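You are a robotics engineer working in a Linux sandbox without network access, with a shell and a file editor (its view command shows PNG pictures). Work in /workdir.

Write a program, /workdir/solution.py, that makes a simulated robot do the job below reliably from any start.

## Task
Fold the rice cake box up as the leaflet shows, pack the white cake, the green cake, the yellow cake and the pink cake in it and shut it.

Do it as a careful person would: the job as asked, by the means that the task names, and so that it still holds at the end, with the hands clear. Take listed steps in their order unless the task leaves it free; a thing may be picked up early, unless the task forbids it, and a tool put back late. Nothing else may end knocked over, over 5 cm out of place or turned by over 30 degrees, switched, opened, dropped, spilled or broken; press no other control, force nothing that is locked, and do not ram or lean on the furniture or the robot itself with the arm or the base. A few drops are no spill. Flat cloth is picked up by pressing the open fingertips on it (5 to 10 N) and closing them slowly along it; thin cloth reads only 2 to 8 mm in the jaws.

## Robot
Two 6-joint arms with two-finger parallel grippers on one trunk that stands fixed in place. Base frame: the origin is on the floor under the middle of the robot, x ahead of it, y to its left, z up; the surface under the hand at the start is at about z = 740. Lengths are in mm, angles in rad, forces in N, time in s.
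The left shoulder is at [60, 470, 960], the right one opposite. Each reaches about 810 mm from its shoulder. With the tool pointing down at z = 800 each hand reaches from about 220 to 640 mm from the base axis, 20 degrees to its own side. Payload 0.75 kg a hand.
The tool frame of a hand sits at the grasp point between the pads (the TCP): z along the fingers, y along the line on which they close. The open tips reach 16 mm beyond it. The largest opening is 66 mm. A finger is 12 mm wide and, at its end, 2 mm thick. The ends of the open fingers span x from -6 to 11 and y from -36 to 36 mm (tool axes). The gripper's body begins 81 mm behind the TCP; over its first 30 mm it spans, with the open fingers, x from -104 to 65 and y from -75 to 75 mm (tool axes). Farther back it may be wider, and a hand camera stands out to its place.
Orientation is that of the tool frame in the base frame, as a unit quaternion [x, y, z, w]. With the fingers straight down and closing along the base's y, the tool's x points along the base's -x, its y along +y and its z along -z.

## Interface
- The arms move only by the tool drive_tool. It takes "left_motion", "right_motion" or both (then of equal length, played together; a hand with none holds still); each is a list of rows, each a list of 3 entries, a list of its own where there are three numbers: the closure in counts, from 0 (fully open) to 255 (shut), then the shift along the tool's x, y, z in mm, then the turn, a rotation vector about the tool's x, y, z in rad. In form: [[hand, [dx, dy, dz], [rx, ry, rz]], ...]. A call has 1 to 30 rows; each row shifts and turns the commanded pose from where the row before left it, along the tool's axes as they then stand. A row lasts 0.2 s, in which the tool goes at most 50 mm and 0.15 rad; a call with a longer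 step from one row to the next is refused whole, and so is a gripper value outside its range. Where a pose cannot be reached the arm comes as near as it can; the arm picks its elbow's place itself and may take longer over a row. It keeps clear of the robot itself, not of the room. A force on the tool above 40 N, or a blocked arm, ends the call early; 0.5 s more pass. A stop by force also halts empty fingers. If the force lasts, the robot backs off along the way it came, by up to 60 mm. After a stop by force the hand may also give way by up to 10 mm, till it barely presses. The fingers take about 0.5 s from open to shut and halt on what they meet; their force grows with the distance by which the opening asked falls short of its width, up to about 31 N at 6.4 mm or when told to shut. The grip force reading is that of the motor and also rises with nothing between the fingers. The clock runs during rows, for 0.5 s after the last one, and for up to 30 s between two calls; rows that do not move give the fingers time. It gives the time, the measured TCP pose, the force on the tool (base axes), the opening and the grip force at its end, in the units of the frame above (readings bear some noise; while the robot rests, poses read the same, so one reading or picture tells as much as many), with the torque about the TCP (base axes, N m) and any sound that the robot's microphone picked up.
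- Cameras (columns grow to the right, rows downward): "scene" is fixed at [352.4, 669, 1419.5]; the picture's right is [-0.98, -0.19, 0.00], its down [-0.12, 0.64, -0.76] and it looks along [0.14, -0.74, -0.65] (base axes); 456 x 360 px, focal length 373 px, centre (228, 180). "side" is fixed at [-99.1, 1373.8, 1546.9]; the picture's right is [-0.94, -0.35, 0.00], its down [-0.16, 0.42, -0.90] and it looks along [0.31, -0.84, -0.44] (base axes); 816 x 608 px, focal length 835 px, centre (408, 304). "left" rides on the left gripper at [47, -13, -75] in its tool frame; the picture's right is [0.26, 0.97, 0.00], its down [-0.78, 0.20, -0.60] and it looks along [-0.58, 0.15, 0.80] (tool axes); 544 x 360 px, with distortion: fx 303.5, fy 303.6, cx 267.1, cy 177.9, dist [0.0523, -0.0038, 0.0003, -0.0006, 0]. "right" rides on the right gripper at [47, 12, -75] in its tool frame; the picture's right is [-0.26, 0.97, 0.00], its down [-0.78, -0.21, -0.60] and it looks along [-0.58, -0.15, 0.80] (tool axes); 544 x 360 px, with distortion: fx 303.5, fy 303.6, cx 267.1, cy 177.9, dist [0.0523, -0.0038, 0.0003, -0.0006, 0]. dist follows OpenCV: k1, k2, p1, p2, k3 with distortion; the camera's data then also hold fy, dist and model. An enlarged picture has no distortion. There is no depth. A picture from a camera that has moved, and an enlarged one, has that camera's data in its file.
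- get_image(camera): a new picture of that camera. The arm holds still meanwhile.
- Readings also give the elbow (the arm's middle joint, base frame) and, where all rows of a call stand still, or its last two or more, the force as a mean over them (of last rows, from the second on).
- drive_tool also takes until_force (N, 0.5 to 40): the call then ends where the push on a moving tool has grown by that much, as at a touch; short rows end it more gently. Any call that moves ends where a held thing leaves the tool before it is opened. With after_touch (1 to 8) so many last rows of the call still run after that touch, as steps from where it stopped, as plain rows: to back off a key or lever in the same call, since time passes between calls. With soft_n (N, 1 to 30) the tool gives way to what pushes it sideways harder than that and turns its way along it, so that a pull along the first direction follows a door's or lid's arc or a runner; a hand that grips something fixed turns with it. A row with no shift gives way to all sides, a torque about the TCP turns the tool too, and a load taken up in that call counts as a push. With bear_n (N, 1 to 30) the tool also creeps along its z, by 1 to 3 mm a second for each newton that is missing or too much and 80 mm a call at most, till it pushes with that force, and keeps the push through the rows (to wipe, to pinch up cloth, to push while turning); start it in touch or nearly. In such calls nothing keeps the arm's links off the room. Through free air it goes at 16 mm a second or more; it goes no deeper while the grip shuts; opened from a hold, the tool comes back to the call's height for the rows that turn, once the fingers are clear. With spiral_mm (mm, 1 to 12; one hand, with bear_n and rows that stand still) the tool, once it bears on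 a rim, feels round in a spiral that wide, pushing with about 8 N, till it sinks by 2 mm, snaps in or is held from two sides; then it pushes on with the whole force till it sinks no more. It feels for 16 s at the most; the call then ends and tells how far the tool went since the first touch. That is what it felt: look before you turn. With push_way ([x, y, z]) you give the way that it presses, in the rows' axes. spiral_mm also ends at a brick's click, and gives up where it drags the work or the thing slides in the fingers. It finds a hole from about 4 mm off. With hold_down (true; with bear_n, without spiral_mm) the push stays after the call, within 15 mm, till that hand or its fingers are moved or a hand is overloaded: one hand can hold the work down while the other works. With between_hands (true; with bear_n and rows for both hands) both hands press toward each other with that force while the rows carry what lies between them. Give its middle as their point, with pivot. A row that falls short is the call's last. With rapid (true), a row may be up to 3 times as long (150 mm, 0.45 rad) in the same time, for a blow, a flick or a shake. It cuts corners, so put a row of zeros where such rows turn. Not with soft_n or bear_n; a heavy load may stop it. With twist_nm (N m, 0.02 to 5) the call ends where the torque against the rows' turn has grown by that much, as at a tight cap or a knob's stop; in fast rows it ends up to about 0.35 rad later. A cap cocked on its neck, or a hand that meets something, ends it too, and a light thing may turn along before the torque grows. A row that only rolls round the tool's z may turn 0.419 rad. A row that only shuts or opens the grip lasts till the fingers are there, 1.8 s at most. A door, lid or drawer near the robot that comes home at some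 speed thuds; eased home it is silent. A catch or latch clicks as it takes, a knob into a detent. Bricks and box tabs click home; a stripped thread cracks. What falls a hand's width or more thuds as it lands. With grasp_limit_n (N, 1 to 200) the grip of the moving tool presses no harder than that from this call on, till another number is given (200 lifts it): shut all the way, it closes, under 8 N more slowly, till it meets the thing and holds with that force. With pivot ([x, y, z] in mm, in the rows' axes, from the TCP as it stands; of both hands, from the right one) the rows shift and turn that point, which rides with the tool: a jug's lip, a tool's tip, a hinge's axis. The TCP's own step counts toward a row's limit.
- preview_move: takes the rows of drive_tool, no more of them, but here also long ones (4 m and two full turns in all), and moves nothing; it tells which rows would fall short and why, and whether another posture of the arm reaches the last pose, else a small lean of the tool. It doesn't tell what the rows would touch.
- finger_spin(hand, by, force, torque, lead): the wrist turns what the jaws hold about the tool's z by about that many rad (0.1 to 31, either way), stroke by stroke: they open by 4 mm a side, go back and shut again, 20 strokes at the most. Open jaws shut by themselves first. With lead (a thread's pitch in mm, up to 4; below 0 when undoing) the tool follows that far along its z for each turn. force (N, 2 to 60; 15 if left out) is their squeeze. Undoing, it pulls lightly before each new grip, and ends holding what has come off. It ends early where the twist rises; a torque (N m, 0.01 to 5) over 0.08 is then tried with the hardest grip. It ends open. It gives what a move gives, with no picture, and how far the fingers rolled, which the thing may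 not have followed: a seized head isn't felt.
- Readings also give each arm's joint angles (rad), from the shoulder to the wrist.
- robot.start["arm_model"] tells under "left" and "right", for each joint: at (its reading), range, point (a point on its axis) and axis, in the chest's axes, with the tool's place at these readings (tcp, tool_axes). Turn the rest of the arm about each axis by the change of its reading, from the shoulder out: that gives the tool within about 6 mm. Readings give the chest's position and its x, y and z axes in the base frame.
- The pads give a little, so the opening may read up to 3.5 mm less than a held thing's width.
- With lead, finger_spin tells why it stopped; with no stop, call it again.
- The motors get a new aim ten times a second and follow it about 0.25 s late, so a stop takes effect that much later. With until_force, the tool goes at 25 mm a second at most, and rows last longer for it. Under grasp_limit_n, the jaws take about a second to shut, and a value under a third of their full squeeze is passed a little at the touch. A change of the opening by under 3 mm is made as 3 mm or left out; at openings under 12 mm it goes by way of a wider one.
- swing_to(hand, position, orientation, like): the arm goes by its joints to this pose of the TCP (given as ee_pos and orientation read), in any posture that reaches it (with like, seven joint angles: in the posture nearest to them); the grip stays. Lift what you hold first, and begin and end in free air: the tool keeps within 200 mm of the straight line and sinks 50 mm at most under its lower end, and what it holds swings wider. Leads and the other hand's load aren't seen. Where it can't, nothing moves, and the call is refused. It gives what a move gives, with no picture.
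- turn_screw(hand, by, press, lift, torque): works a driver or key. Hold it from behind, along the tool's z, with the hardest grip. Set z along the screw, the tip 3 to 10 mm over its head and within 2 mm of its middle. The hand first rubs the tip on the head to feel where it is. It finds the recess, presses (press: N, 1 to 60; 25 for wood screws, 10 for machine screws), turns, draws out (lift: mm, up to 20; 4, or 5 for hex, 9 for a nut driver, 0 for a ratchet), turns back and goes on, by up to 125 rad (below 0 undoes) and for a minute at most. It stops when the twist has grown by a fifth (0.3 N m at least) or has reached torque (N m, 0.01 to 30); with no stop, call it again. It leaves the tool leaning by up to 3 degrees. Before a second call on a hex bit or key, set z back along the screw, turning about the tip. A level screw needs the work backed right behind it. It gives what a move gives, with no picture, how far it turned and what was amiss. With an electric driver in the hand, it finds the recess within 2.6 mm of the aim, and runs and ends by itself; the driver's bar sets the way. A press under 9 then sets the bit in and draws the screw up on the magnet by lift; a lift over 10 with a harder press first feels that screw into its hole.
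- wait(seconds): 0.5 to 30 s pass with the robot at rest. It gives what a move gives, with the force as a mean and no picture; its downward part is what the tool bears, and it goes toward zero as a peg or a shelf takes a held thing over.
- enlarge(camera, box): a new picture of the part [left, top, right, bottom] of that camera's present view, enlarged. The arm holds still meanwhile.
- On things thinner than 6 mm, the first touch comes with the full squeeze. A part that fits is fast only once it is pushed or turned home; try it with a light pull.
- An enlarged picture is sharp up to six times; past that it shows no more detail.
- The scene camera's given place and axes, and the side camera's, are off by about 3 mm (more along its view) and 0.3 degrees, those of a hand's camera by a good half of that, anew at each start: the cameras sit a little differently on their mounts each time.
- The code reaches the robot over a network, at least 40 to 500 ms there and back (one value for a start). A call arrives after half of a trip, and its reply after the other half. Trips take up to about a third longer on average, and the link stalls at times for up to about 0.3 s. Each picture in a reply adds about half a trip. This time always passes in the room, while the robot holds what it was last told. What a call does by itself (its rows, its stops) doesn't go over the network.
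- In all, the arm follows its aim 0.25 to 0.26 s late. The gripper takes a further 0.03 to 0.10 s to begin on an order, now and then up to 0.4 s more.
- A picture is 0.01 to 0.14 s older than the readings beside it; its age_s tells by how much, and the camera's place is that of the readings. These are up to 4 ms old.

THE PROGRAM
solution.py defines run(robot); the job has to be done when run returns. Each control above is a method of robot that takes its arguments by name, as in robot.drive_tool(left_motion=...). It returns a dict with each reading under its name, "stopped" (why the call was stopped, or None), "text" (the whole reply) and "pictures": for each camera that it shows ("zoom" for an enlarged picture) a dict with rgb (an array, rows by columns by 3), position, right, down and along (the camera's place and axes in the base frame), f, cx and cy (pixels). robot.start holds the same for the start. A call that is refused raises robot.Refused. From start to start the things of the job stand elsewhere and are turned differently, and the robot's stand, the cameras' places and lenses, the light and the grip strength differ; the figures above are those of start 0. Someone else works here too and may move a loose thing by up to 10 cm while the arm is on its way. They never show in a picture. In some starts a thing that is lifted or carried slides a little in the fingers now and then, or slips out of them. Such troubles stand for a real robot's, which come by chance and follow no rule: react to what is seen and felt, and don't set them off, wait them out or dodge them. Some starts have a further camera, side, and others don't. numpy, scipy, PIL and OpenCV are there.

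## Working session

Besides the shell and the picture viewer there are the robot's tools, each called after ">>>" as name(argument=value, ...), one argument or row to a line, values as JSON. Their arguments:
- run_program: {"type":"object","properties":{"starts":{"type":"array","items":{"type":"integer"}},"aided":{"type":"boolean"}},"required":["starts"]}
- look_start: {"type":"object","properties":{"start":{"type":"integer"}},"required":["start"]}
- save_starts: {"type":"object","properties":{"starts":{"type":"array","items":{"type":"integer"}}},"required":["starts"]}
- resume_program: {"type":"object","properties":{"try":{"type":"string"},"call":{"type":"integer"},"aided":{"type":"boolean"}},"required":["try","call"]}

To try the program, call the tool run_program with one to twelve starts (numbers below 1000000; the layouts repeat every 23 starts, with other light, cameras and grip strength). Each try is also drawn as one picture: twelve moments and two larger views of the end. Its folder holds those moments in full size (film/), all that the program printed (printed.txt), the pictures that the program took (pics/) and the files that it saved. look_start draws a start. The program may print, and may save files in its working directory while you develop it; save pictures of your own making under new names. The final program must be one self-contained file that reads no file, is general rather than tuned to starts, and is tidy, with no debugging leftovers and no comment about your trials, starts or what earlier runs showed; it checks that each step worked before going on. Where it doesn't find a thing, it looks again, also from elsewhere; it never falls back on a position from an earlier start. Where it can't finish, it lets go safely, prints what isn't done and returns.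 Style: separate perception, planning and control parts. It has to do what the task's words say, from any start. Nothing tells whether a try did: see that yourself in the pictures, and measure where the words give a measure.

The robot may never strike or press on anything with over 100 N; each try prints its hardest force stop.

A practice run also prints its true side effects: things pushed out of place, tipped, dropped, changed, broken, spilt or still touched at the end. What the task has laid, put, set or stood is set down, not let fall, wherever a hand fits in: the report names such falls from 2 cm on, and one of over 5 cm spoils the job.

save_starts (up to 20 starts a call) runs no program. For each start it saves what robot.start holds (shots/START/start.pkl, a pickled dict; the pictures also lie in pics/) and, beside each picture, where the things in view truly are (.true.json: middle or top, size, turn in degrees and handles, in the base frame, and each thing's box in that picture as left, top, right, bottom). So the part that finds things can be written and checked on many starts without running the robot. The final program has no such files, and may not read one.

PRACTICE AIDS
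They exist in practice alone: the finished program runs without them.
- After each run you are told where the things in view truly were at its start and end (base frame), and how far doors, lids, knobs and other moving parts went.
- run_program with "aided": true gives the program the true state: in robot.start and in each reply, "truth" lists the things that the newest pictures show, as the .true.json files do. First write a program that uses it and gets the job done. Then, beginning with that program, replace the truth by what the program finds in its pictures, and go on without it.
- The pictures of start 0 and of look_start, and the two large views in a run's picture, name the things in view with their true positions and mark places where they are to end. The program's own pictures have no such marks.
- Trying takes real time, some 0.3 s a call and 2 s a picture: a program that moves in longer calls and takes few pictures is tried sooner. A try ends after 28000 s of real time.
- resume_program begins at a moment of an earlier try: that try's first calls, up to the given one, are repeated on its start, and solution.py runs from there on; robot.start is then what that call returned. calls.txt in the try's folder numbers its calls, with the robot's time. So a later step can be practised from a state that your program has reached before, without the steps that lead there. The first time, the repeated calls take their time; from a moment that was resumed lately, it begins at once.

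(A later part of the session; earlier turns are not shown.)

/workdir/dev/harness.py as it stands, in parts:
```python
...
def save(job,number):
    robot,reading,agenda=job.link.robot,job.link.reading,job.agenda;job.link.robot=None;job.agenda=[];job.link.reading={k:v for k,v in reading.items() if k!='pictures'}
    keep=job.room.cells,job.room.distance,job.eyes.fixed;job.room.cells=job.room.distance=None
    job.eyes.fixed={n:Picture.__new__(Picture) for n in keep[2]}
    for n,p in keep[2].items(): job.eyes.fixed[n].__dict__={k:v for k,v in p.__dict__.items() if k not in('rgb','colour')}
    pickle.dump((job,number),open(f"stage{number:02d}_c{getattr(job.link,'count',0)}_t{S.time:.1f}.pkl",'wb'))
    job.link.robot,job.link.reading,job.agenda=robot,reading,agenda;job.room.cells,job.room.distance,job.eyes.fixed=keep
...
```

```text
truly, parts that move: rice cake box right side turns from 90 (shut) to 0 (open) degrees: 0 at the start, 0 to 146.1 on the way, 89.5 at the end; rice cake box front wall turns from 90 (shut) to 0 (open) degrees: -0 at the start, -0.1 to 90.5 on the way, 89.5 at the end; rice cake box right front ear turns from 90 (shut) to 0 (open) degrees: -0 at the start, -21.8 to 160.5 on the way, 89.6 at the end; rice cake box wall top turns from 90 (shut) to 0 (open) degrees: -0 at the start, -0 to 97.3 on the way, 80.7 at the end; rice cake box inner wall turns from 90 (shut) to 0 (open) degrees: -0 at the start, -0.1 to 109.8 on the way, 98.4 at the end; rice cake box back wall turns from 90 (shut) to 0 (open) degrees: -0 at the start, -6.8 to 90.6 on the way, 87.4 at the end; rice cake box right back ear turns from 90 (shut) to 0 (open) degrees: 0 at the start, -23 to 161.2 on the way, 89.8 at the end; rice cake box left side turns from 90 (shut) to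 0 (open) degrees: 0 at the start, -0.2 to 149.9 on the way, 89.6 at the end
The box is folded, packed and shut.

start 107: the program ran to its end; ended at 1609 s after 836 calls; force stops 1, the hardest at 40 N; side effects: none; picture: runs/092_start107/film.png
truly, at the start (base frame, mm): rice cake box middle [270.0, 175.0, 741.0], turned -70.0 degrees; white cake middle [340.0, -183.0, 767.0], turned -19.0 degrees; rice cake box inside top [272.0, 175.0, 743.0], turned -70.0 degrees; green cake middle [432.0, -212.0, 767.0], turned -11.0 degrees; yellow cake middle [369.0, -92.0, 767.0], turned -23.0 degrees; pink cake middle [461.0, -120.0, 767.0], turned -15.0 degrees; cake board middle [401.0, -152.0, 746.0], turned -17.0 degrees; rice cake box right side middle [308.0, 70.0, 741.0], turned to 0.0 degrees (shut 90.0, open 0.0); rice cake box right back ear middle [407.0, 106.0, 741.0], turned to 0.0 degrees (shut 90.0, open 0.0); rice cake box back wall middle [370.0, 211.0, 741.0], turned to -0.0 degrees (shut 90.0, open 0.0); rice cake box right front ear middle [207.0, 34.0, 741.0], turned to -0.0 degrees (shut 90.0, open 0.0); rice cake box front wall middle [170.0, 139.0, 741.0], turned to -0.0 degrees (shut 90.0, open 0.0); rice cake box right lid wing middle [502.0, 151.0, 741.0], turned to 0.0 degrees (shut 90.0, open 0.0); rice cake box lid middle [465.0, 245.0, 741.0], turned to 0.0 degrees (shut 90.0, open 0.0); rice cake box wall top middle [144.0, 129.0, 741.0], turned to -0.0 degrees (shut 90.0, open 0.0); rice cake box left side middle [232.0, 279.0, 741.0], turned to 0.0 degrees (shut 90.0, open 0.0)
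truly, at the end (base frame, mm): rice cake box middle [345.0, 122.0, 741.0], turned -33.0 degrees; white cake middle [335.0, 172.0, 758.0], turned 58.0 degrees; rice cake box inside top [346.0, 123.0, 743.0], turned -33.0 degrees; green cake middle [300.0, 118.0, 758.0], turned -32.0 degrees; yellow cake middle [393.0, 135.0, 758.0], turned 57.0 degrees; pink cake middle [358.0, 79.0, 758.0], turned -32.0 degrees; rice cake box left back ear middle [337.0, 220.0, 766.0], turned to 90.0 degrees (shut 90.0, open 0.0); cake board middle [401.0, -152.0, 746.0], turned -17.0 degrees; rice cake box back wall middle [389.0, 190.0, 766.0], turned to 90.0 degrees (shut 90.0, open 0.0); rice cake box left lid wing middle [278.0, 168.0, 768.0], turned to 92.3 degrees (shut 90.0, open 0.0); rice cake box left side middle [272.0, 169.0, 766.0], turned to 89.5 degrees (shut 90.0, open 0.0); rice cake box lid middle [347.0, 126.0, 787.0], turned to 92.5 degrees (shut 90.0, open 0.0); rice cake box wall top middle [302.0, 56.0, 791.0], turned to 79.6 degrees (shut 90.0, open 0.0); rice cake box right front ear middle [351.0, 25.0, 766.0], turned to 89.6 degrees (shut 90.0, open 0.0); rice cake box right back ear middle [437.0, 156.0, 766.0], turned to 89.6 degrees (shut 90.0, open 0.0); rice cake box front wall middle [300.0, 53.0, 766.0], turned to 89.5 degrees (shut 90.0, open 0.0)
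truly, parts that move: rice cake box right side turns from 90 (shut) to 0 (open) degrees: 0 at the start, 0 to 139.9 on the way, 89.5 at the end; rice cake box right back ear turns from 90 (shut) to 0 (open) degrees: 0 at the start, -8.3 to 162.7 on the way, 89.6 at the end; rice cake box back wall turns from 90 (shut) to 0 (open) degrees: -0 at the start, -6.8 to 90.6 on the way, 90 at the end; rice cake box right front ear turns from 90 (shut) to 0 (open) degrees: -0 at the start, -11.4 to 160.1 on the way, 89.6 at the end; rice cake box front wall turns from 90 (shut) to 0 (open) degrees: -0 at the start, -0.2 to 90.5 on the way, 89.5 at the end; rice cake box right lid wing turns from 90 (shut) to 0 (open) degrees: 0 at the start, 0 to 157.1 on the way, 87.9 at the end; rice cake box lid turns from 90 (shut) to 0 (open) degrees: 0 at the start, -1.8 to 92.5 on the way, 92.5 at the end; rice cake box wall top turns from 90 (shut) to 0 (open) degrees: -0 at the start, -0 to 98.1 on the way, 79.6 at the end
The box is folded, packed and shut.

start 108: the program ran to its end; ended at 1622 s after 810 calls; force stops 1, the hardest at 40 N; side effects: none; picture: runs/092_start108/film.png
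truly, at the start (base frame, mm): rice cake box middle [370.0, 297.0, 741.0], turned -77.0 degrees; white cake middle [567.0, 4.0, 767.0], turned 169.0 degrees; rice cake box inside top [371.0, 297.0, 743.0], turned -77.0 degrees; green cake middle [472.0, 18.0, 767.0], turned 177.0 degrees; yellow cake middle [552.0, -91.0, 767.0], turned 165.0 degrees; pink cake middle [457.0, -77.0, 767.0], turned 173.0 degrees; cake board middle [512.0, -36.0, 746.0], turned 171.0 degrees; rice cake box right side middle [394.0, 188.0, 741.0], turned to 0.0 degrees (shut 90.0, open 0.0); rice cake box right front ear middle [289.0, 165.0, 741.0], turned to -0.0 degrees (shut 90.0, open 0.0); rice cake box front wall middle [266.0, 274.0, 741.0], turned to -0.0 degrees (shut 90.0, open 0.0); rice cake box wall top middle [239.0, 268.0, 741.0], turned to -0.0 degrees (shut 90.0, open 0.0); rice cake box inner wall middle [212.0, 262.0, 741.0], turned to -0.0 degrees (shut 90.0, open 0.0); rice cake box right back ear middle [497.0, 211.0, 741.0], turned to 0.0 degrees (shut 90.0, open 0.0); rice cake box back wall middle [474.0, 320.0, 741.0], turned to -0.0 degrees (shut 90.0, open 0.0); rice cake box left side middle [346.0, 405.0, 741.0], turned to 0.0 degrees (shut 90.0, open 0.0); rice cake box left front ear middle [241.0, 382.0, 741.0], turned to -0.0 degrees (shut 90.0, open 0.0)
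truly, at the end (base frame, mm): rice cake box middle [323.0, 157.0, 741.0], turned -27.0 degrees; white cake middle [307.0, 199.0, 758.0], turned 154.0 degrees; rice cake box inside top [323.0, 158.0, 743.0], turned -27.0 degrees; green cake middle [275.0, 145.0, 758.0], turned 159.0 degrees; yellow cake middle [373.0, 171.0, 758.0], turned -115.0 degrees; pink cake middle [344.0, 116.0, 758.0], turned 154.0 degrees; rice cake box left back ear middle [306.0, 253.0, 766.0], turned to 89.6 degrees (shut 90.0, open 0.0); rice cake box back wall middle [360.0, 229.0, 766.0], turned to 89.5 degrees (shut 90.0, open 0.0); rice cake box left lid wing middle [251.0, 197.0, 768.0], turned to 90.3 degrees (shut 90.0, open 0.0); rice cake box left side middle [246.0, 196.0, 766.0], turned to 89.5 degrees (shut 90.0, open 0.0); rice cake box lid middle [325.0, 161.0, 787.0], turned to 92.9 degrees (shut 90.0, open 0.0); rice cake box right back ear middle [411.0, 199.0, 766.0], turned to 89.6 degrees (shut 90.0, open 0.0); rice cake box wall top middle [287.0, 87.0, 791.0], turned to 80.2 degrees (shut 90.0, open 0.0); rice cake box left front ear middle [236.0, 113.0, 766.0], turned to 89.6 degrees (shut 90.0, open 0.0); rice cake box right lid wing middle [396.0, 122.0, 768.0], turned to 91.9 degrees (shut 90.0, open 0.0); rice cake box right front ear middle [338.0, 60.0, 766.0], turned to 89.6 degrees (shut 90.0, open 0.0)
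truly, parts that move: rice cake box right side turns from 90 (shut) to 0 (open) degrees: 0 at the start, 0 to 144.6 on the way, 89.5 at the end; rice cake box right front ear turns from 90 (shut) to 0 (open) degrees: -0 at the start, -22.8 to 158.2 on the way, 89.6 at the end; rice cake box front wall turns from 90 (shut) to 0 (open) degrees: -0 at the start, -0.3 to 90.6 on the way, 89.5 at the end; rice cake box wall top turns from 90 (shut) to 0 (open) degrees: -0 at the start, -0 to 97.7 on the way, 80.2 at the end; rice cake box inner wall turns from 90 (shut) to 0 (open) degrees: -0 at the start, -0 to 109.7 on the way, 98.8 at the end; rice cake box right back ear turns from 90 (shut) to 0 (open) degrees: 0 at the start, -24.5 to 159.6 on the way, 89.6 at the end; rice cake box back wall turns from 90 (shut) to 0 (open) degrees: -0 at the start, -11.6 to 90.5 on the way, 89.5 at the end; rice cake box left side turns from 90 (shut) to 0 (open) degrees: 0 at the start, -0.2 to 150.6 on the way, 89.5 at the end
The box is folded, packed and shut.

start 109: the program ran to its end; ended at 1530 s after 906 calls; force stops 0; side effects: none; picture: runs/092_start109/film.png
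truly, at the start (base frame, mm): rice cake box middle [334.0, 254.0, 741.0], turned -60.0 degrees; white cake middle [339.0, -172.0, 767.0], turned -14.0 degrees; rice cake box inside top [336.0, 255.0, 743.0], turned -60.0 degrees; green cake middle [433.0, -191.0, 767.0], turned -6.0 degrees; yellow cake middle [359.0, -78.0, 767.0], turned -18.0 degrees; pink cake middle [453.0, -98.0, 767.0], turned -10.0 degrees; cake board middle [396.0, -135.0, 746.0], turned -12.0 degrees; rice cake box back wall middle [426.0, 308.0, 741.0], turned to -0.0 degrees (shut 90.0, open 0.0); rice cake box right back ear middle [481.0, 211.0, 741.0], turned to 0.0 degrees (shut 90.0, open 0.0); rice cake box lid middle [514.0, 358.0, 741.0], turned to 0.0 degrees (shut 90.0, open 0.0); rice cake box right side middle [390.0, 158.0, 741.0], turned to 0.0 degrees (shut 90.0, open 0.0); rice cake box left back ear middle [370.0, 403.0, 741.0], turned to 0.0 degrees (shut 90.0, open 0.0); rice cake box right lid wing middle [567.0, 272.0, 741.0], turned to 0.0 degrees (shut 90.0, open 0.0); rice cake box left side middle [279.0, 350.0, 741.0], turned to 0.0 degrees (shut 90.0, open 0.0); rice cake box left lid wing middle [466.0, 447.0, 741.0], turned to 0.0 degrees (shut 90.0, open 0.0); rice cake box front wall middle [242.0, 201.0, 741.0], turned to -0.0 degrees (shut 90.0, open 0.0)
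truly, at the end (base frame, mm): rice cake box middle [322.0, 143.0, 741.0], turned -31.0 degrees; white cake middle [312.0, 193.0, 758.0], turned 57.0 degrees; rice cake box inside top [323.0, 145.0, 743.0], turned -31.0 degrees; green cake middle [277.0, 139.0, 758.0], turned 149.0 degrees; yellow cake middle [372.0, 158.0, 758.0], turned 60.0 degrees; pink cake middle [339.0, 104.0, 758.0], turned 149.0 degrees; rice cake box left back ear middle [311.0, 241.0, 766.0], turned to 89.8 degrees (shut 90.0, open 0.0); rice cake box back wall middle [364.0, 213.0, 766.0], turned to 90.3 degrees (shut 90.0, open 0.0); cake board middle [396.0, -135.0, 746.0], turned -12.0 degrees; rice cake box left lid wing middle [253.0, 187.0, 768.0], turned to 92.0 degrees (shut 90.0, open 0.0); rice cake box left side middle [247.0, 188.0, 766.0], turned to 89.5 degrees (shut 90.0, open 0.0); rice cake box lid middle [324.0, 147.0, 787.0], turned to 92.1 degrees (shut 90.0, open 0.0); rice cake box right back ear middle [413.0, 180.0, 766.0], turned to 89.8 degrees (shut 90.0, open 0.0); rice cake box right front ear middle [330.0, 46.0, 766.0], turned to 89.6 degrees (shut 90.0, open 0.0); rice cake box wall top middle [281.0, 76.0, 791.0], turned to 81.2 degrees (shut 90.0, open 0.0); rice cake box left front ear middle [232.0, 106.0, 766.0], turned to 89.6 degrees (shut 90.0, open 0.0)
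truly, parts that move: rice cake box back wall turns from 90 (shut) to 0 (open) degrees: -0 at the start, -6.5 to 90.5 on the way, 90.3 at the end; rice cake box right back ear turns from 90 (shut) to 0 (open) degrees: 0 at the start, -17.3 to 162.3 on the way, 89.8 at the end; rice cake box lid turns from 90 (shut) to 0 (open) degrees: 0 at the start, -1.8 to 92.1 on the way, 92.1 at the end; rice cake box right side turns from 90 (shut) to 0 (open) degrees: 0 at the start, 0 to 141.9 on the way, 89.5 at the end; rice cake box left back ear turns from 90 (shut) to 0 (open) degrees: 0 at the start, -27.8 to 160 on the way, 89.8 at the end; rice cake box right lid wing turns from 90 (shut) to 0 (open) degrees: 0 at the start, -0.6 to 156.6 on the way, 87.9 at the end; rice cake box left side turns from 90 (shut) to 0 (open) degrees: 0 at the start, -0.3 to 148.2 on the way, 89.5 at the end; rice cake box left lid wing turns from 90 (shut) to 0 (open) degrees: 0 at the start, 0 to 170.7 on the way, 92 at the end
The box is folded, packed and shut.

start 110: the program ran to its end; ended at 1817 s after 951 calls; force stops 4, the hardest at 40 N; side effects: none; picture: runs/092_start110/film.png
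truly, at the start (base frame, mm): rice cake box middle [308.0, 280.0, 741.0], turned -104.0 degrees; white cake middle [313.0, -112.0, 767.0], turned -12.0 degrees; rice cake box inside top [310.0, 280.0, 743.0], turned -104.0 degrees; green cake middle [408.0, -129.0, 767.0], turned -4.0 degrees; yellow cake middle [329.0, -18.0, 767.0], turned -16.0 degrees; pink cake middle [424.0, -34.0, 767.0], turned -8.0 degrees; cake board middle [369.0, -73.0, 746.0], turned -10.0 degrees; rice cake box back wall middle [411.0, 254.0, 741.0], turned to -0.0 degrees (shut 90.0, open 0.0); rice cake box left back ear middle [438.0, 362.0, 741.0], turned to 0.0 degrees (shut 90.0, open 0.0); rice cake box lid middle [509.0, 230.0, 741.0], turned to 0.0 degrees (shut 90.0, open 0.0); rice cake box right back ear middle [384.0, 147.0, 741.0], turned to 0.0 degrees (shut 90.0, open 0.0); rice cake box left lid wing middle [537.0, 327.0, 741.0], turned to 0.0 degrees (shut 90.0, open 0.0); rice cake box left side middle [335.0, 388.0, 741.0], turned to 0.0 degrees (shut 90.0, open 0.0); rice cake box right lid wing middle [488.0, 131.0, 741.0], turned to 0.0 degrees (shut 90.0, open 0.0); rice cake box right side middle [281.0, 172.0, 741.0], turned to 0.0 degrees (shut 90.0, open 0.0); rice cake box lid flap middle [603.0, 206.0, 741.0], turned to 0.0 degrees (shut 90.0, open 0.0)
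truly, at the end (base frame, mm): rice cake box middle [320.0, 171.0, 741.0], turned -40.0 degrees; white cake middle [318.0, 220.0, 758.0], turned 140.0 degrees; rice cake box inside top [321.0, 172.0, 743.0], turned -40.0 degrees; green cake middle [280.0, 177.0, 758.0], turned -39.0 degrees; yellow cake middle [371.0, 178.0, 758.0], turned 51.0 degrees; pink cake middle [329.0, 130.0, 758.0], turned 140.0 degrees; rice cake box left back ear middle [326.0, 269.0, 766.0], turned to 89.4 degrees (shut 90.0, open 0.0); rice cake box left lid wing middle [260.0, 228.0, 769.0], turned to 87.9 degrees (shut 90.0, open 0.0); rice cake box left side middle [254.0, 227.0, 766.0], turned to 89.7 degrees (shut 90.0, open 0.0); rice cake box back wall middle [374.0, 234.0, 766.0], turned to 87.5 degrees (shut 90.0, open 0.0); rice cake box lid middle [325.0, 176.0, 788.0], turned to 94.4 degrees (shut 90.0, open 0.0); cake board middle [369.0, -73.0, 746.0], turned -10.0 degrees; rice cake box right back ear middle [416.0, 192.0, 766.0], turned to 89.4 degrees (shut 90.0, open 0.0); rice cake box left front ear middle [226.0, 148.0, 766.0], turned to 89.6 degrees (shut 90.0, open 0.0); rice cake box wall top middle [269.0, 111.0, 791.0], turned to 82.6 degrees (shut 90.0, open 0.0); rice cake box lid flap middle [275.0, 118.0, 765.0], turned to 85.3 degrees (shut 90.0, open 0.0)
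truly, parts that move: rice cake box back wall turns from 90 (shut) to 0 (open) degrees: -0 at the start, -10.1 to 90.7 on the way, 87.5 at the end; rice cake box left back ear turns from 90 (shut) to 0 (open) degrees: 0 at the start, -27.9 to 161.6 on the way, 89.4 at the end; rice cake box lid turns from 90 (shut) to 0 (open) degrees: 0 at the start, -1.8 to 94.9 on the way, 94.4 at the end; rice cake box right back ear turns from 90 (shut) to 0 (open) degrees: 0 at the start, -30.6 to 162.1 on the way, 89.4 at the end; rice cake box left lid wing turns from 90 (shut) to 0 (open) degrees: 0 at the start, 0 to 161.9 on the way, 87.9 at the end; rice cake box left side turns from 90 (shut) to 0 (open) degrees: 0 at the start, 0 to 146.2 on the way, 89.7 at the end; rice cake box right lid wing turns from 90 (shut) to 0 (open) degrees: 0 at the start, -0.2 to 170.1 on the way, 87.9 at the end; rice cake box right side turns from 90 (shut) to 0 (open) degrees: 0 at the start, 0 to 148.7 on the way, 89.7 at the end
The box is folded, packed and shut.

start 111: the program ran to its end; ended at 1623 s after 915 calls; force stops 3, the hardest at 40 N; side effects: none; picture: runs/092_start111/film.png
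truly, at the start (base frame, mm): rice cake box middle [331.0, 168.0, 741.0], turned -86.0 degrees; white cake middle [372.0, -108.0, 767.0], turned -106.0 degrees; rice cake box inside top [333.0, 168.0, 743.0], turned -86.0 degrees; green cake middle [350.0, -202.0, 767.0], turned -98.0 degrees; yellow cake middle [466.0, -131.0, 767.0], turned -110.0 degrees; pink cake middle [443.0, -224.0, 767.0], turned -102.0 degrees; cake board middle [408.0, -166.0, 746.0], turned -104.0 degrees; rice cake box right side middle [340.0, 57.0, 741.0], turned to 0.0 degrees (shut 90.0, open 0.0); rice cake box right back ear middle [445.0, 65.0, 741.0], turned to 0.0 degrees (shut 90.0, open 0.0); rice cake box right front ear middle [232.0, 49.0, 741.0], turned to -0.0 degrees (shut 90.0, open 0.0); rice cake box back wall middle [437.0, 176.0, 741.0], turned to -0.0 degrees (shut 90.0, open 0.0); rice cake box front wall middle [225.0, 160.0, 741.0], turned to -0.0 degrees (shut 90.0, open 0.0); rice cake box wall top middle [197.0, 158.0, 741.0], turned to -0.0 degrees (shut 90.0, open 0.0); rice cake box inner wall middle [170.0, 156.0, 741.0], turned to 0.0 degrees (shut 90.0, open 0.0); rice cake box left side middle [323.0, 279.0, 741.0], turned to 0.0 degrees (shut 90.0, open 0.0); rice cake box right lid wing middle [549.0, 83.0, 741.0], turned to 0.0 degrees (shut 90.0, open 0.0)
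truly, at the end (base frame, mm): rice cake box middle [334.0, 106.0, 741.0], turned -37.0 degrees; white cake middle [326.0, 157.0, 758.0], turned 54.0 degrees; rice cake box inside top [335.0, 107.0, 743.0], turned -37.0 degrees; green cake middle [285.0, 105.0, 758.0], turned -121.0 degrees; yellow cake middle [382.0, 117.0, 758.0], turned -39.0 degrees; pink cake middle [343.0, 62.0, 758.0], turned -37.0 degrees; cake board middle [408.0, -166.0, 746.0], turned -104.0 degrees; rice cake box left back ear middle [333.0, 204.0, 766.0], turned to 89.4 degrees (shut 90.0, open 0.0); rice cake box left lid wing middle [270.0, 158.0, 773.0], turned to 90.6 degrees (shut 90.0, open 0.0); rice cake box right front ear middle [333.0, 9.0, 766.0], turned to 89.6 degrees (shut 90.0, open 0.0); rice cake box left side middle [264.0, 158.0, 766.0], turned to 89.5 degrees (shut 90.0, open 0.0); rice cake box wall top middle [287.0, 43.0, 791.0], turned to 78.7 degrees (shut 90.0, open 0.0); rice cake box back wall middle [383.0, 172.0, 766.0], turned to 87.4 degrees (shut 90.0, open 0.0); rice cake box lid middle [338.0, 112.0, 791.0], turned to 91.9 degrees (shut 90.0, open 0.0); rice cake box front wall middle [285.0, 40.0, 766.0], turned to 89.5 degrees (shut 90.0, open 0.0); rice cake box lid flap middle [292.0, 49.0, 772.0], turned to 87.7 degrees (shut 90.0, open 0.0)
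truly, parts that move: rice cake box right side turns from 90 (shut) to 0 (open) degrees: 0 at the start, 0 to 144.7 on the way, 89.5 at the end; rice cake box right back ear turns from 90 (shut) to 0 (open) degrees: 0 at the start, -21.3 to 161.6 on the way, 90 at the end; rice cake box right front ear turns from 90 (shut) to 0 (open) degrees: -0 at the start, -19.4 to 157.8 on the way, 89.6 at the end; rice cake box back wall turns from 90 (shut) to 0 (open) degrees: -0 at the start, -6.1 to 90.6 on the way, 87.4 at the end; rice cake box front wall turns from 90 (shut) to 0 (open) degrees: -0 at the start, -0.1 to 90.5 on the way, 89.5 at the end; rice cake box wall top turns from 90 (shut) to 0 (open) degrees: -0 at the start, -0 to 97.4 on the way, 78.7 at the end; rice cake box inner wall turns from 90 (shut) to 0 (open) degrees: 0 at the start, -0.1 to 109.8 on the way, 100.3 at the end; rice cake box left side turns from 90 (shut) to 0 (open) degrees: 0 at the start, -0.2 to 148.7 on the way, 89.5 at the end
The box is folded, packed and shut.

start 112: the program ran to its end; ended at 1327 s after 733 calls; force stops 1, the hardest at 40 N; side effects: none; picture: runs/092_start112/film.png
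truly, at the start (base frame, mm): rice cake box middle [322.0, 166.0, 741.0], turned -63.0 degrees; white cake middle [462.0, -53.0, 767.0], turned -133.0 degrees; rice cake box inside top [324.0, 167.0, 743.0], turned -63.0 degrees; green cake middle [399.0, -126.0, 767.0], turned -125.0 degrees; yellow cake middle [534.0, -117.0, 767.0], turned -137.0 degrees; pink cake middle [471.0, -189.0, 767.0], turned -129.0 degrees; rice cake box back wall middle [417.0, 214.0, 741.0], turned to -0.0 degrees (shut 90.0, open 0.0); rice cake box right back ear middle [467.0, 114.0, 741.0], turned to 0.0 degrees (shut 90.0, open 0.0); rice cake box right side middle [372.0, 67.0, 741.0], turned to 0.0 degrees (shut 90.0, open 0.0); cake board middle [467.0, -121.0, 746.0], turned -131.0 degrees; rice cake box lid middle [508.0, 259.0, 741.0], turned to 0.0 degrees (shut 90.0, open 0.0); rice cake box right lid wing middle [556.0, 170.0, 741.0], turned to 0.0 degrees (shut 90.0, open 0.0); rice cake box left back ear middle [367.0, 313.0, 741.0], turned to 0.0 degrees (shut 90.0, open 0.0); rice cake box left side middle [273.0, 266.0, 741.0], turned to 0.0 degrees (shut 90.0, open 0.0); rice cake box front wall middle [227.0, 119.0, 741.0], turned to -0.0 degrees (shut 90.0, open 0.0); rice cake box right front ear middle [276.0, 19.0, 741.0], turned to -0.0 degrees (shut 90.0, open 0.0)
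truly, at the end (base frame, mm): rice cake box middle [322.0, 112.0, 741.0], turned -24.0 degrees; white cake middle [305.0, 158.0, 758.0], turned -22.0 degrees; rice cake box inside top [323.0, 114.0, 743.0], turned -24.0 degrees; green cake middle [280.0, 101.0, 758.0], turned -22.0 degrees; yellow cake middle [369.0, 131.0, 758.0], turned -113.0 degrees; pink cake middle [344.0, 74.0, 758.0], turned -114.0 degrees; rice cake box left back ear middle [301.0, 208.0, 766.0], turned to 89.5 degrees (shut 90.0, open 0.0); rice cake box back wall middle [356.0, 187.0, 766.0], turned to 88.3 degrees (shut 90.0, open 0.0); rice cake box wall top middle [290.0, 40.0, 791.0], turned to 80.1 degrees (shut 90.0, open 0.0); rice cake box left lid wing middle [249.0, 149.0, 769.0], turned to 89.1 degrees (shut 90.0, open 0.0); rice cake box left side middle [244.0, 147.0, 766.0], turned to 90.8 degrees (shut 90.0, open 0.0); rice cake box lid middle [325.0, 118.0, 788.0], turned to 93.8 degrees (shut 90.0, open 0.0); rice cake box right front ear middle [343.0, 17.0, 766.0], turned to 89.6 degrees (shut 90.0, open 0.0); cake board middle [467.0, -121.0, 746.0], turned -131.0 degrees; rice cake box right back ear middle [409.0, 159.0, 766.0], turned to 89.5 degrees (shut 90.0, open 0.0); rice cake box front wall middle [289.0, 37.0, 766.0], turned to 89.5 degrees (shut 90.0, open 0.0)
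truly, parts that move: rice cake box back wall turns from 90 (shut) to 0 (open) degrees: -0 at the start, -7.6 to 90.6 on the way, 88.3 at the end; rice cake box right back ear turns from 90 (shut) to 0 (open) degrees: 0 at the start, -25.1 to 159.2 on the way, 89.5 at the end; rice cake box right side turns from 90 (shut) to 0 (open) degrees: 0 at the start, 0 to 147.1 on the way, 89.5 at the end; rice cake box lid turns from 90 (shut) to 0 (open) degrees: 0 at the start, -2.1 to 93.8 on the way, 93.8 at the end; rice cake box right lid wing turns from 90 (shut) to 0 (open) degrees: 0 at the start, 0 to 171.5 on the way, 95 at the end; rice cake box left back ear turns from 90 (shut) to 0 (open) degrees: 0 at the start, -23.4 to 162.6 on the way, 89.5 at the end; rice cake box left side turns from 90 (shut) to 0 (open) degrees: 0 at the start, -0.2 to 146.4 on the way, 90.8 at the end; rice cake box front wall turns from 90 (shut) to 0 (open) degrees: -0 at the start, -0.1 to 90.6 on the way, 89.5 at the end
The box is folded, packed and shut.

start 113: the program ran to its end; ended at 1740 s after 823 calls; force stops 3, the hardest at 40 N; side effects: none; picture: runs/092_start113/film.png
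truly, at the start (base frame, mm): rice cake box middle [287.0, 130.0, 741.0], turned -65.0 degrees; white cake middle [387.0, -227.0, 767.0], turned 32.0 degrees; rice cake box inside top [288.0, 131.0, 743.0], turned -65.0 degrees; green cake middle [466.0, -174.0, 767.0], turned 40.0 degrees; yellow cake middle [333.0, -148.0, 767.0], turned 28.0 degrees; pink cake middle [413.0, -94.0, 767.0], turned 36.0 degrees; rice cake box right side middle [334.0, 30.0, 741.0], turned to 0.0 degrees (shut 90.0, open 0.0); rice cake box right back ear middle [429.0, 75.0, 741.0], turned to 0.0 degrees (shut 90.0, open 0.0); rice cake box back wall middle [383.0, 176.0, 741.0], turned to -0.0 degrees (shut 90.0, open 0.0); rice cake box right front ear middle [237.0, -16.0, 741.0], turned to -0.0 degrees (shut 90.0, open 0.0); rice cake box front wall middle [190.0, 85.0, 741.0], turned to -0.0 degrees (shut 90.0, open 0.0); rice cake box right lid wing middle [520.0, 129.0, 741.0], turned to 0.0 degrees (shut 90.0, open 0.0); rice cake box wall top middle [165.0, 73.0, 741.0], turned to -0.0 degrees (shut 90.0, open 0.0); rice cake box left side middle [239.0, 231.0, 741.0], turned to 0.0 degrees (shut 90.0, open 0.0); rice cake box lid middle [474.0, 219.0, 741.0], turned to 0.0 degrees (shut 90.0, open 0.0); rice cake box left back ear middle [335.0, 276.0, 741.0], turned to 0.0 degrees (shut 90.0, open 0.0)
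truly, at the end (base frame, mm): rice cake box middle [333.0, 113.0, 741.0], turned -27.0 degrees; white cake middle [314.0, 159.0, 758.0], turned 149.0 degrees; rice cake box inside top [334.0, 114.0, 743.0], turned -27.0 degrees; green cake middle [285.0, 100.0, 758.0], turned 165.0 degrees; yellow cake middle [382.0, 128.0, 758.0], turned -28.0 degrees; pink cake middle [351.0, 72.0, 758.0], turned 63.0 degrees; rice cake box left back ear middle [316.0, 210.0, 766.0], turned to 89.8 degrees (shut 90.0, open 0.0); cake board middle [400.0, -161.0, 746.0], turned 34.0 degrees; rice cake box back wall middle [370.0, 186.0, 766.0], turned to 88.9 degrees (shut 90.0, open 0.0); rice cake box left lid wing middle [261.0, 154.0, 768.0], turned to 87.9 degrees (shut 90.0, open 0.0); rice cake box left side middle [256.0, 153.0, 766.0], turned to 89.6 degrees (shut 90.0, open 0.0); rice cake box wall top middle [297.0, 43.0, 791.0], turned to 80.3 degrees (shut 90.0, open 0.0); rice cake box lid middle [335.0, 118.0, 787.0], turned to 93.6 degrees (shut 90.0, open 0.0); rice cake box right front ear middle [348.0, 17.0, 766.0], turned to 89.6 degrees (shut 90.0, open 0.0); rice cake box right back ear middle [421.0, 155.0, 766.0], turned to 89.6 degrees (shut 90.0, open 0.0); rice cake box front wall middle [295.0, 40.0, 766.0], turned to 89.5 degrees (shut 90.0, open 0.0)
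truly, parts that move: rice cake box right side turns from 90 (shut) to 0 (open) degrees: 0 at the start, 0 to 143.6 on the way, 89.5 at the end; rice cake box right back ear turns from 90 (shut) to 0 (open) degrees: 0 at the start, -21.3 to 161.7 on the way, 89.6 at the end; rice cake box back wall turns from 90 (shut) to 0 (open) degrees: -0 at the start, -7 to 90.5 on the way, 88.9 at the end; rice cake box right front ear turns from 90 (shut) to 0 (open) degrees: -0 at the start, -20.2 to 158.9 on the way, 89.6 at the end; rice cake box front wall turns from 90 (shut) to 0 (open) degrees: -0 at the start, -0.1 to 91.2 on the way, 89.5 at the end; rice cake box right lid wing turns from 90 (shut) to 0 (open) degrees: 0 at the start, 0 to 170.3 on the way, 94.4 at the end; rice cake box wall top turns from 90 (shut) to 0 (open) degrees: -0 at the start, -0 to 97.4 on the way, 80.3 at the end; rice cake box left side turns from 90 (shut) to 0 (open) degrees: 0 at the start, -0.2 to 152.3 on the way, 89.6 at the end
The box is folded, packed and shut.

start 114: the program ran to its end; ended at 1359 s after 812 calls; force stops 2, the hardest at 40 N; side effects: none; picture: runs/092_start114/film.png
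truly, at the start (base frame, mm): rice cake box middle [340.0, 199.0, 741.0], turned -74.0 degrees; white cake middle [423.0, -181.0, 767.0], turned 85.0 degrees; rice cake box inside top [341.0, 199.0, 743.0], turned -74.0 degrees; green cake middle [428.0, -85.0, 767.0], turned 93.0 degrees; yellow cake middle [327.0, -176.0, 767.0], turned 81.0 degrees; pink cake middle [332.0, -80.0, 767.0], turned 89.0 degrees; rice cake box right side middle [371.0, 92.0, 741.0], turned to 0.0 degrees (shut 90.0, open 0.0); rice cake box back wall middle [441.0, 229.0, 741.0], turned to -0.0 degrees (shut 90.0, open 0.0); rice cake box right back ear middle [472.0, 122.0, 741.0], turned to 0.0 degrees (shut 90.0, open 0.0); rice cake box front wall middle [238.0, 169.0, 741.0], turned to -0.0 degrees (shut 90.0, open 0.0); rice cake box right front ear middle [268.0, 62.0, 741.0], turned to -0.0 degrees (shut 90.0, open 0.0); rice cake box left side middle [308.0, 305.0, 741.0], turned to 0.0 degrees (shut 90.0, open 0.0); rice cake box left back ear middle [410.0, 335.0, 741.0], turned to 0.0 degrees (shut 90.0, open 0.0); rice cake box wall top middle [211.0, 161.0, 741.0], turned to -0.0 degrees (shut 90.0, open 0.0); rice cake box lid middle [538.0, 257.0, 741.0], turned to 0.0 degrees (shut 90.0, open 0.0); rice cake box right lid wing middle [570.0, 161.0, 741.0], turned to 0.0 degrees (shut 90.0, open 0.0)
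truly, at the end (base frame, mm): rice cake box middle [334.0, 164.0, 741.0], turned -33.0 degrees; white cake middle [321.0, 211.0, 758.0], turned -122.0 degrees; rice cake box inside top [335.0, 166.0, 743.0], turned -33.0 degrees; green cake middle [285.0, 159.0, 758.0], turned 147.0 degrees; yellow cake middle [381.0, 174.0, 758.0], turned -30.0 degrees; pink cake middle [345.0, 123.0, 758.0], turned 56.0 degrees; rice cake box left back ear middle [327.0, 262.0, 766.0], turned to 89.6 degrees (shut 90.0, open 0.0); rice cake box left lid wing middle [267.0, 211.0, 768.0], turned to 91.9 degrees (shut 90.0, open 0.0); rice cake box back wall middle [378.0, 233.0, 766.0], turned to 89.5 degrees (shut 90.0, open 0.0); rice cake box left side middle [261.0, 212.0, 766.0], turned to 89.5 degrees (shut 90.0, open 0.0); cake board middle [377.0, -131.0, 746.0], turned 87.0 degrees; rice cake box lid middle [337.0, 169.0, 787.0], turned to 93.0 degrees (shut 90.0, open 0.0); rice cake box right back ear middle [426.0, 198.0, 766.0], turned to 89.6 degrees (shut 90.0, open 0.0); rice cake box left front ear middle [243.0, 130.0, 766.0], turned to 89.6 degrees (shut 90.0, open 0.0); rice cake box wall top middle [291.0, 99.0, 791.0], turned to 79.8 degrees (shut 90.0, open 0.0); rice cake box inner wall middle [293.0, 102.0, 768.0], turned to 99.3 degrees (shut 90.0, open 0.0)
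truly, parts that move: rice cake box right side turns from 90 (shut) to 0 (open) degrees: 0 at the start, 0 to 145.7 on the way, 89.5 at the end; rice cake box back wall turns from 90 (shut) to 0 (open) degrees: -0 at the start, -6.2 to 90.5 on the way, 89.5 at the end; rice cake box right back ear turns from 90 (shut) to 0 (open) degrees: 0 at the start, -22.3 to 160.6 on the way, 89.6 at the end; rice cake box front wall turns from 90 (shut) to 0 (open) degrees: -0 at the start, -0.1 to 90.5 on the way, 89.5 at the end; rice cake box right front ear turns from 90 (shut) to 0 (open) degrees: -0 at the start, -20.6 to 157.2 on the way, 89.6 at the end; rice cake box left side turns from 90 (shut) to 0 (open) degrees: 0 at the start, -0.2 to 144.2 on the way, 89.5 at the end; rice cake box left back ear turns from 90 (shut) to 0 (open) degrees: 0 at the start, -22.6 to 160.2 on the way, 89.6 at the end; rice cake box wall top turns from 90 (shut) to 0 (open) degrees: -0 at the start, -0 to 97.2 on the way, 79.8 at the end
The box is folded, packed and shut.

start 122: the program ran to its end; ended at 1489 s after 789 calls; force stops 0; side effects: none; picture: runs/092_start122/film.png
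truly, at the start (base frame, mm): rice cake box middle [327.0, 148.0, 741.0], turned -70.0 degrees; white cake middle [374.0, -194.0, 767.0], turned -29.0 degrees; rice cake box inside top [329.0, 149.0, 743.0], turned -70.0 degrees; green cake middle [459.0, -237.0, 767.0], turned -21.0 degrees; yellow cake middle [416.0, -108.0, 767.0], turned -33.0 degrees; pink cake middle [502.0, -151.0, 767.0], turned -25.0 degrees; rice cake box back wall middle [427.0, 185.0, 741.0], turned to -0.0 degrees (shut 90.0, open 0.0); rice cake box right side middle [365.0, 44.0, 741.0], turned to 0.0 degrees (shut 90.0, open 0.0); rice cake box front wall middle [227.0, 112.0, 741.0], turned to -0.0 degrees (shut 90.0, open 0.0); rice cake box left side middle [289.0, 253.0, 741.0], turned to 0.0 degrees (shut 90.0, open 0.0); rice cake box wall top middle [201.0, 102.0, 741.0], turned to -0.0 degrees (shut 90.0, open 0.0); rice cake box right back ear middle [464.0, 80.0, 741.0], turned to 0.0 degrees (shut 90.0, open 0.0); rice cake box left back ear middle [388.0, 289.0, 741.0], turned to 0.0 degrees (shut 90.0, open 0.0); rice cake box right front ear middle [264.0, 7.0, 741.0], turned to -0.0 degrees (shut 90.0, open 0.0); rice cake box left front ear middle [188.0, 216.0, 741.0], turned to -0.0 degrees (shut 90.0, open 0.0); rice cake box inner wall middle [175.0, 93.0, 741.0], turned to -0.0 degrees (shut 90.0, open 0.0)
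truly, at the end (base frame, mm): rice cake box middle [325.0, 121.0, 741.0], turned -17.0 degrees; white cake middle [302.0, 163.0, 758.0], turned 77.0 degrees; rice cake box inside top [326.0, 123.0, 743.0], turned -17.0 degrees; green cake middle [282.0, 101.0, 758.0], turned -18.0 degrees; yellow cake middle [368.0, 147.0, 758.0], turned 73.0 degrees; pink cake middle [350.0, 83.0, 758.0], turned -15.0 degrees; rice cake box left back ear middle [292.0, 214.0, 766.0], turned to 89.4 degrees (shut 90.0, open 0.0); rice cake box back wall middle [350.0, 200.0, 766.0], turned to 87.4 degrees (shut 90.0, open 0.0); cake board middle [438.0, -173.0, 746.0], turned -27.0 degrees; rice cake box lid middle [327.0, 128.0, 791.0], turned to 92.2 degrees (shut 90.0, open 0.0); rice cake box left lid wing middle [248.0, 150.0, 772.0], turned to 89.6 degrees (shut 90.0, open 0.0); rice cake box right back ear middle [405.0, 179.0, 766.0], turned to 89.4 degrees (shut 90.0, open 0.0); rice cake box wall top middle [302.0, 47.0, 791.0], turned to 79.4 degrees (shut 90.0, open 0.0); rice cake box left side middle [243.0, 147.0, 766.0], turned to 89.5 degrees (shut 90.0, open 0.0); rice cake box right front ear middle [357.0, 30.0, 766.0], turned to 89.6 degrees (shut 90.0, open 0.0); rice cake box front wall middle [301.0, 43.0, 766.0], turned to 89.5 degrees (shut 90.0, open 0.0)
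truly, parts that move: rice cake box back wall turns from 90 (shut) to 0 (open) degrees: -0 at the start, -10.6 to 90.5 on the way, 87.4 at the end; rice cake box right side turns from 90 (shut) to 0 (open) degrees: 0 at the start, 0 to 145.8 on the way, 89.5 at the end; rice cake box front wall turns from 90 (shut) to 0 (open) degrees: -0 at the start, -0.1 to 90.6 on the way, 89.5 at the end; rice cake box left side turns from 90 (shut) to 0 (open) degrees: 0 at the start, -0.2 to 146.7 on the way, 89.5 at the end; rice cake box wall top turns from 90 (shut) to 0 (open) degrees: -0 at the start, -0 to 97.1 on the way, 79.4 at the end; rice cake box right back ear turns from 90 (shut) to 0 (open) degrees: 0 at the start, -22 to 162.1 on the way, 89.4 at the end; rice cake box left back ear turns from 90 (shut) to 0 (open) degrees: 0 at the start, -24 to 158.9 on the way, 89.4 at the end; rice cake box right front ear turns from 90 (shut) to 0 (open) degrees: -0 at the start, -20.5 to 160.9 on the way, 89.6 at the end
The box is folded, packed and shut.
```

```bash
cd /workdir; cp solution.py dev/solution_092.py; ls runs/092_start104 runs/092_start104/film; cat dev/mont.py
```

```text
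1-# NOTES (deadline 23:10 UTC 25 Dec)
2:Box = mailer box, card 3 mm. Leaflet: 1 flat, 2 sides up, 3 four ears in, 4 front wall up, 5 roll over, 6 inner wall down (tabs click in 2 slots),
3-7 back wall up, 8 lid wings+flap folded in, 9 lid shut with wings/flap INSIDE.
4-Box frame: u toward lid (heading = truth yaw+90deg), v left, z from table(740). Pivots (z=1.5):
5- sides v=+-86.5 (49 wide), front wall u=-81.8, wall top u=-130.8, inner wall u=-137.9 (ends ~-187), back wall u=81.5, lid u=130.7, flap u=283.5 (ends 325),
6- ears u=+-78.2 (v 88..134, ~55 long), lid wings v=+-82 (to 120). inside 146(v)x126(u) centre u=1.6.
--
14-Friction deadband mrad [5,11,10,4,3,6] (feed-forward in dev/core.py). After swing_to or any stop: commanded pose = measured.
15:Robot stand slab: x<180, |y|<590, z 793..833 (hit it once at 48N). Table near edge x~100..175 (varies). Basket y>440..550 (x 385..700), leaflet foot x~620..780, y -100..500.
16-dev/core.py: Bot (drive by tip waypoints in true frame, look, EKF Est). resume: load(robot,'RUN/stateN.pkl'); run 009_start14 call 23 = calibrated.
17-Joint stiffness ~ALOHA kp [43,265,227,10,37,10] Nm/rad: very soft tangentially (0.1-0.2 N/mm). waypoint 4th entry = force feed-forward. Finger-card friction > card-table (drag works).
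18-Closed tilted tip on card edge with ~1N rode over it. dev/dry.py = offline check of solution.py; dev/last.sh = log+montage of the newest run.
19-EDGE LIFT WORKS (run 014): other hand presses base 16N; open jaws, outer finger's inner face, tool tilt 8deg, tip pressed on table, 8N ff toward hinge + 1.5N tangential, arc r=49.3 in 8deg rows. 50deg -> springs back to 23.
--
runs/092_start104:
calls.txt
film
film.png
pics
printed.txt
solution.py

runs/092_start104/film:
00_0s.png
01_50s.png
02_112s.png
03_171s.png
04_243s.png
05_340s.png
06_519s.png
07_718s.png
08_890s.png
09_1044s.png
10_1295s.png
11_1459s.png
import sys
from PIL import Image, ImageDraw
import os
def mont(fs,cols=3,w=None,out='/tmp/m.png'):
    ims=[Image.open(f).convert('RGB') for f in fs]
    w=w or ims[0].size[0]
    ims=[m.resize((w,int(m.size[1]*w/m.size[0])),Image.LANCZOS) for m in ims]
    h=max(m.size[1] for m in ims)
    rows=(len(ims)+cols-1)//cols
    W=Image.new('RGB',(w*min(cols,len(ims)),h*rows))
    for i,m in enumerate(ims):
        d=ImageDraw.Draw(m); t=os.path.basename(fs[i])[:-4]; d.rectangle([0,0,7*len(t),12],fill='black'); d.text((1,0),t,fill='yellow')
        W.paste(m,((i%cols)*w,(i//cols)*h))
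    W.save(out)
if __name__=='__main__':
    mont(sys.argv[3:],int(sys.argv[1]),int(sys.argv[2]))
```

View /workdir/runs/092_start104/film.png

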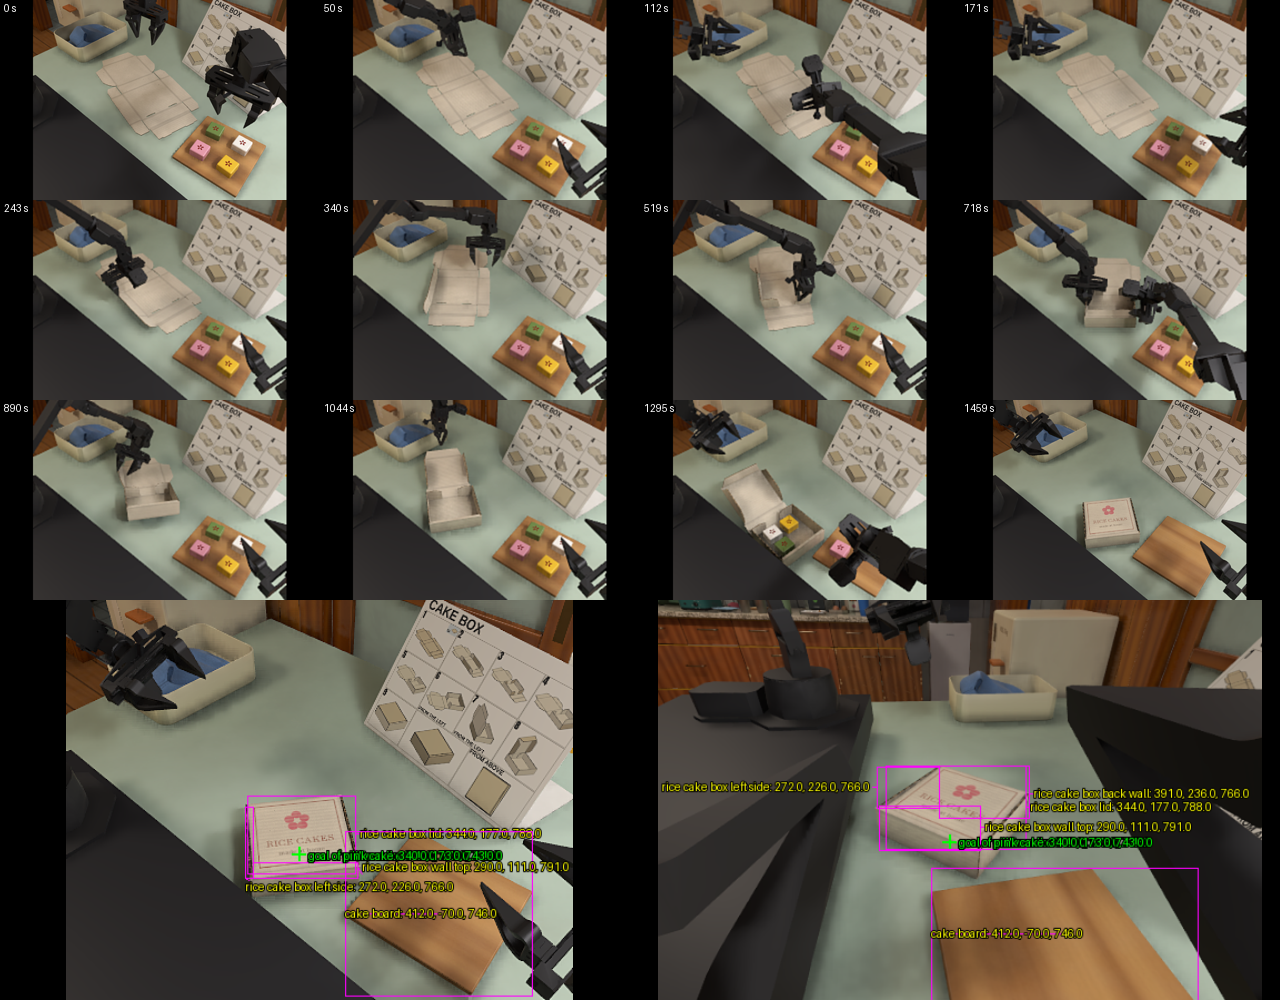

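```bash
cd /workdir; cat > dev/ends.py <<'E'
import sys,glob,os
from PIL import Image, ImageDraw
fs=sorted(glob.glob(f'/workdir/runs/{sys.argv[1]}_start*'))
W=Image.new('RGB',(4*380,((len(fs)+3)//4)*300))
for i,d in enumerate(fs):
    f=sorted(glob.glob(d+'/film/*.png'))[-1]
    m=Image.open(f).convert('RGB').resize((380,300),Image.LANCZOS);dr=ImageDraw.Draw(m);dr.rectangle([0,0,110,12],fill='black');dr.text((1,0),os.path.basename(d),fill='yellow')
    W.paste(m,((i%4)*380,(i//4)*300))
W.save('/tmp/m.png')
E
python3 dev/ends.py 092; for d in runs/092_*; do echo $d $(grep -c -i click $d/calls.txt) $(grep -c -i thud $d/calls.txt); done; head -5 runs/092_start104/calls.txt | cut -c1-300; ls runs/092_start104/pics | tail -8
```

```text
runs/092_start104 0 0
runs/092_start105 0 0
runs/092_start106 0 0
runs/092_start107 0 0
runs/092_start108 0 0
runs/092_start109 0 0
runs/092_start110 0 0
runs/092_start111 0 0
runs/092_start112 0 0
runs/092_start113 0 0
runs/092_start114 0 0
runs/092_start122 0 0
1 8.5 s drive_tool
2 9.3 s drive_tool
3 15.9 s drive_tool
4 16.6 s drive_tool
5 16.7 s get_image
920_zoom.json
920_zoom.png
935_left.json
935_left.png
936_right.json
936_right.png
937_zoom.json
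937_zoom.png
```

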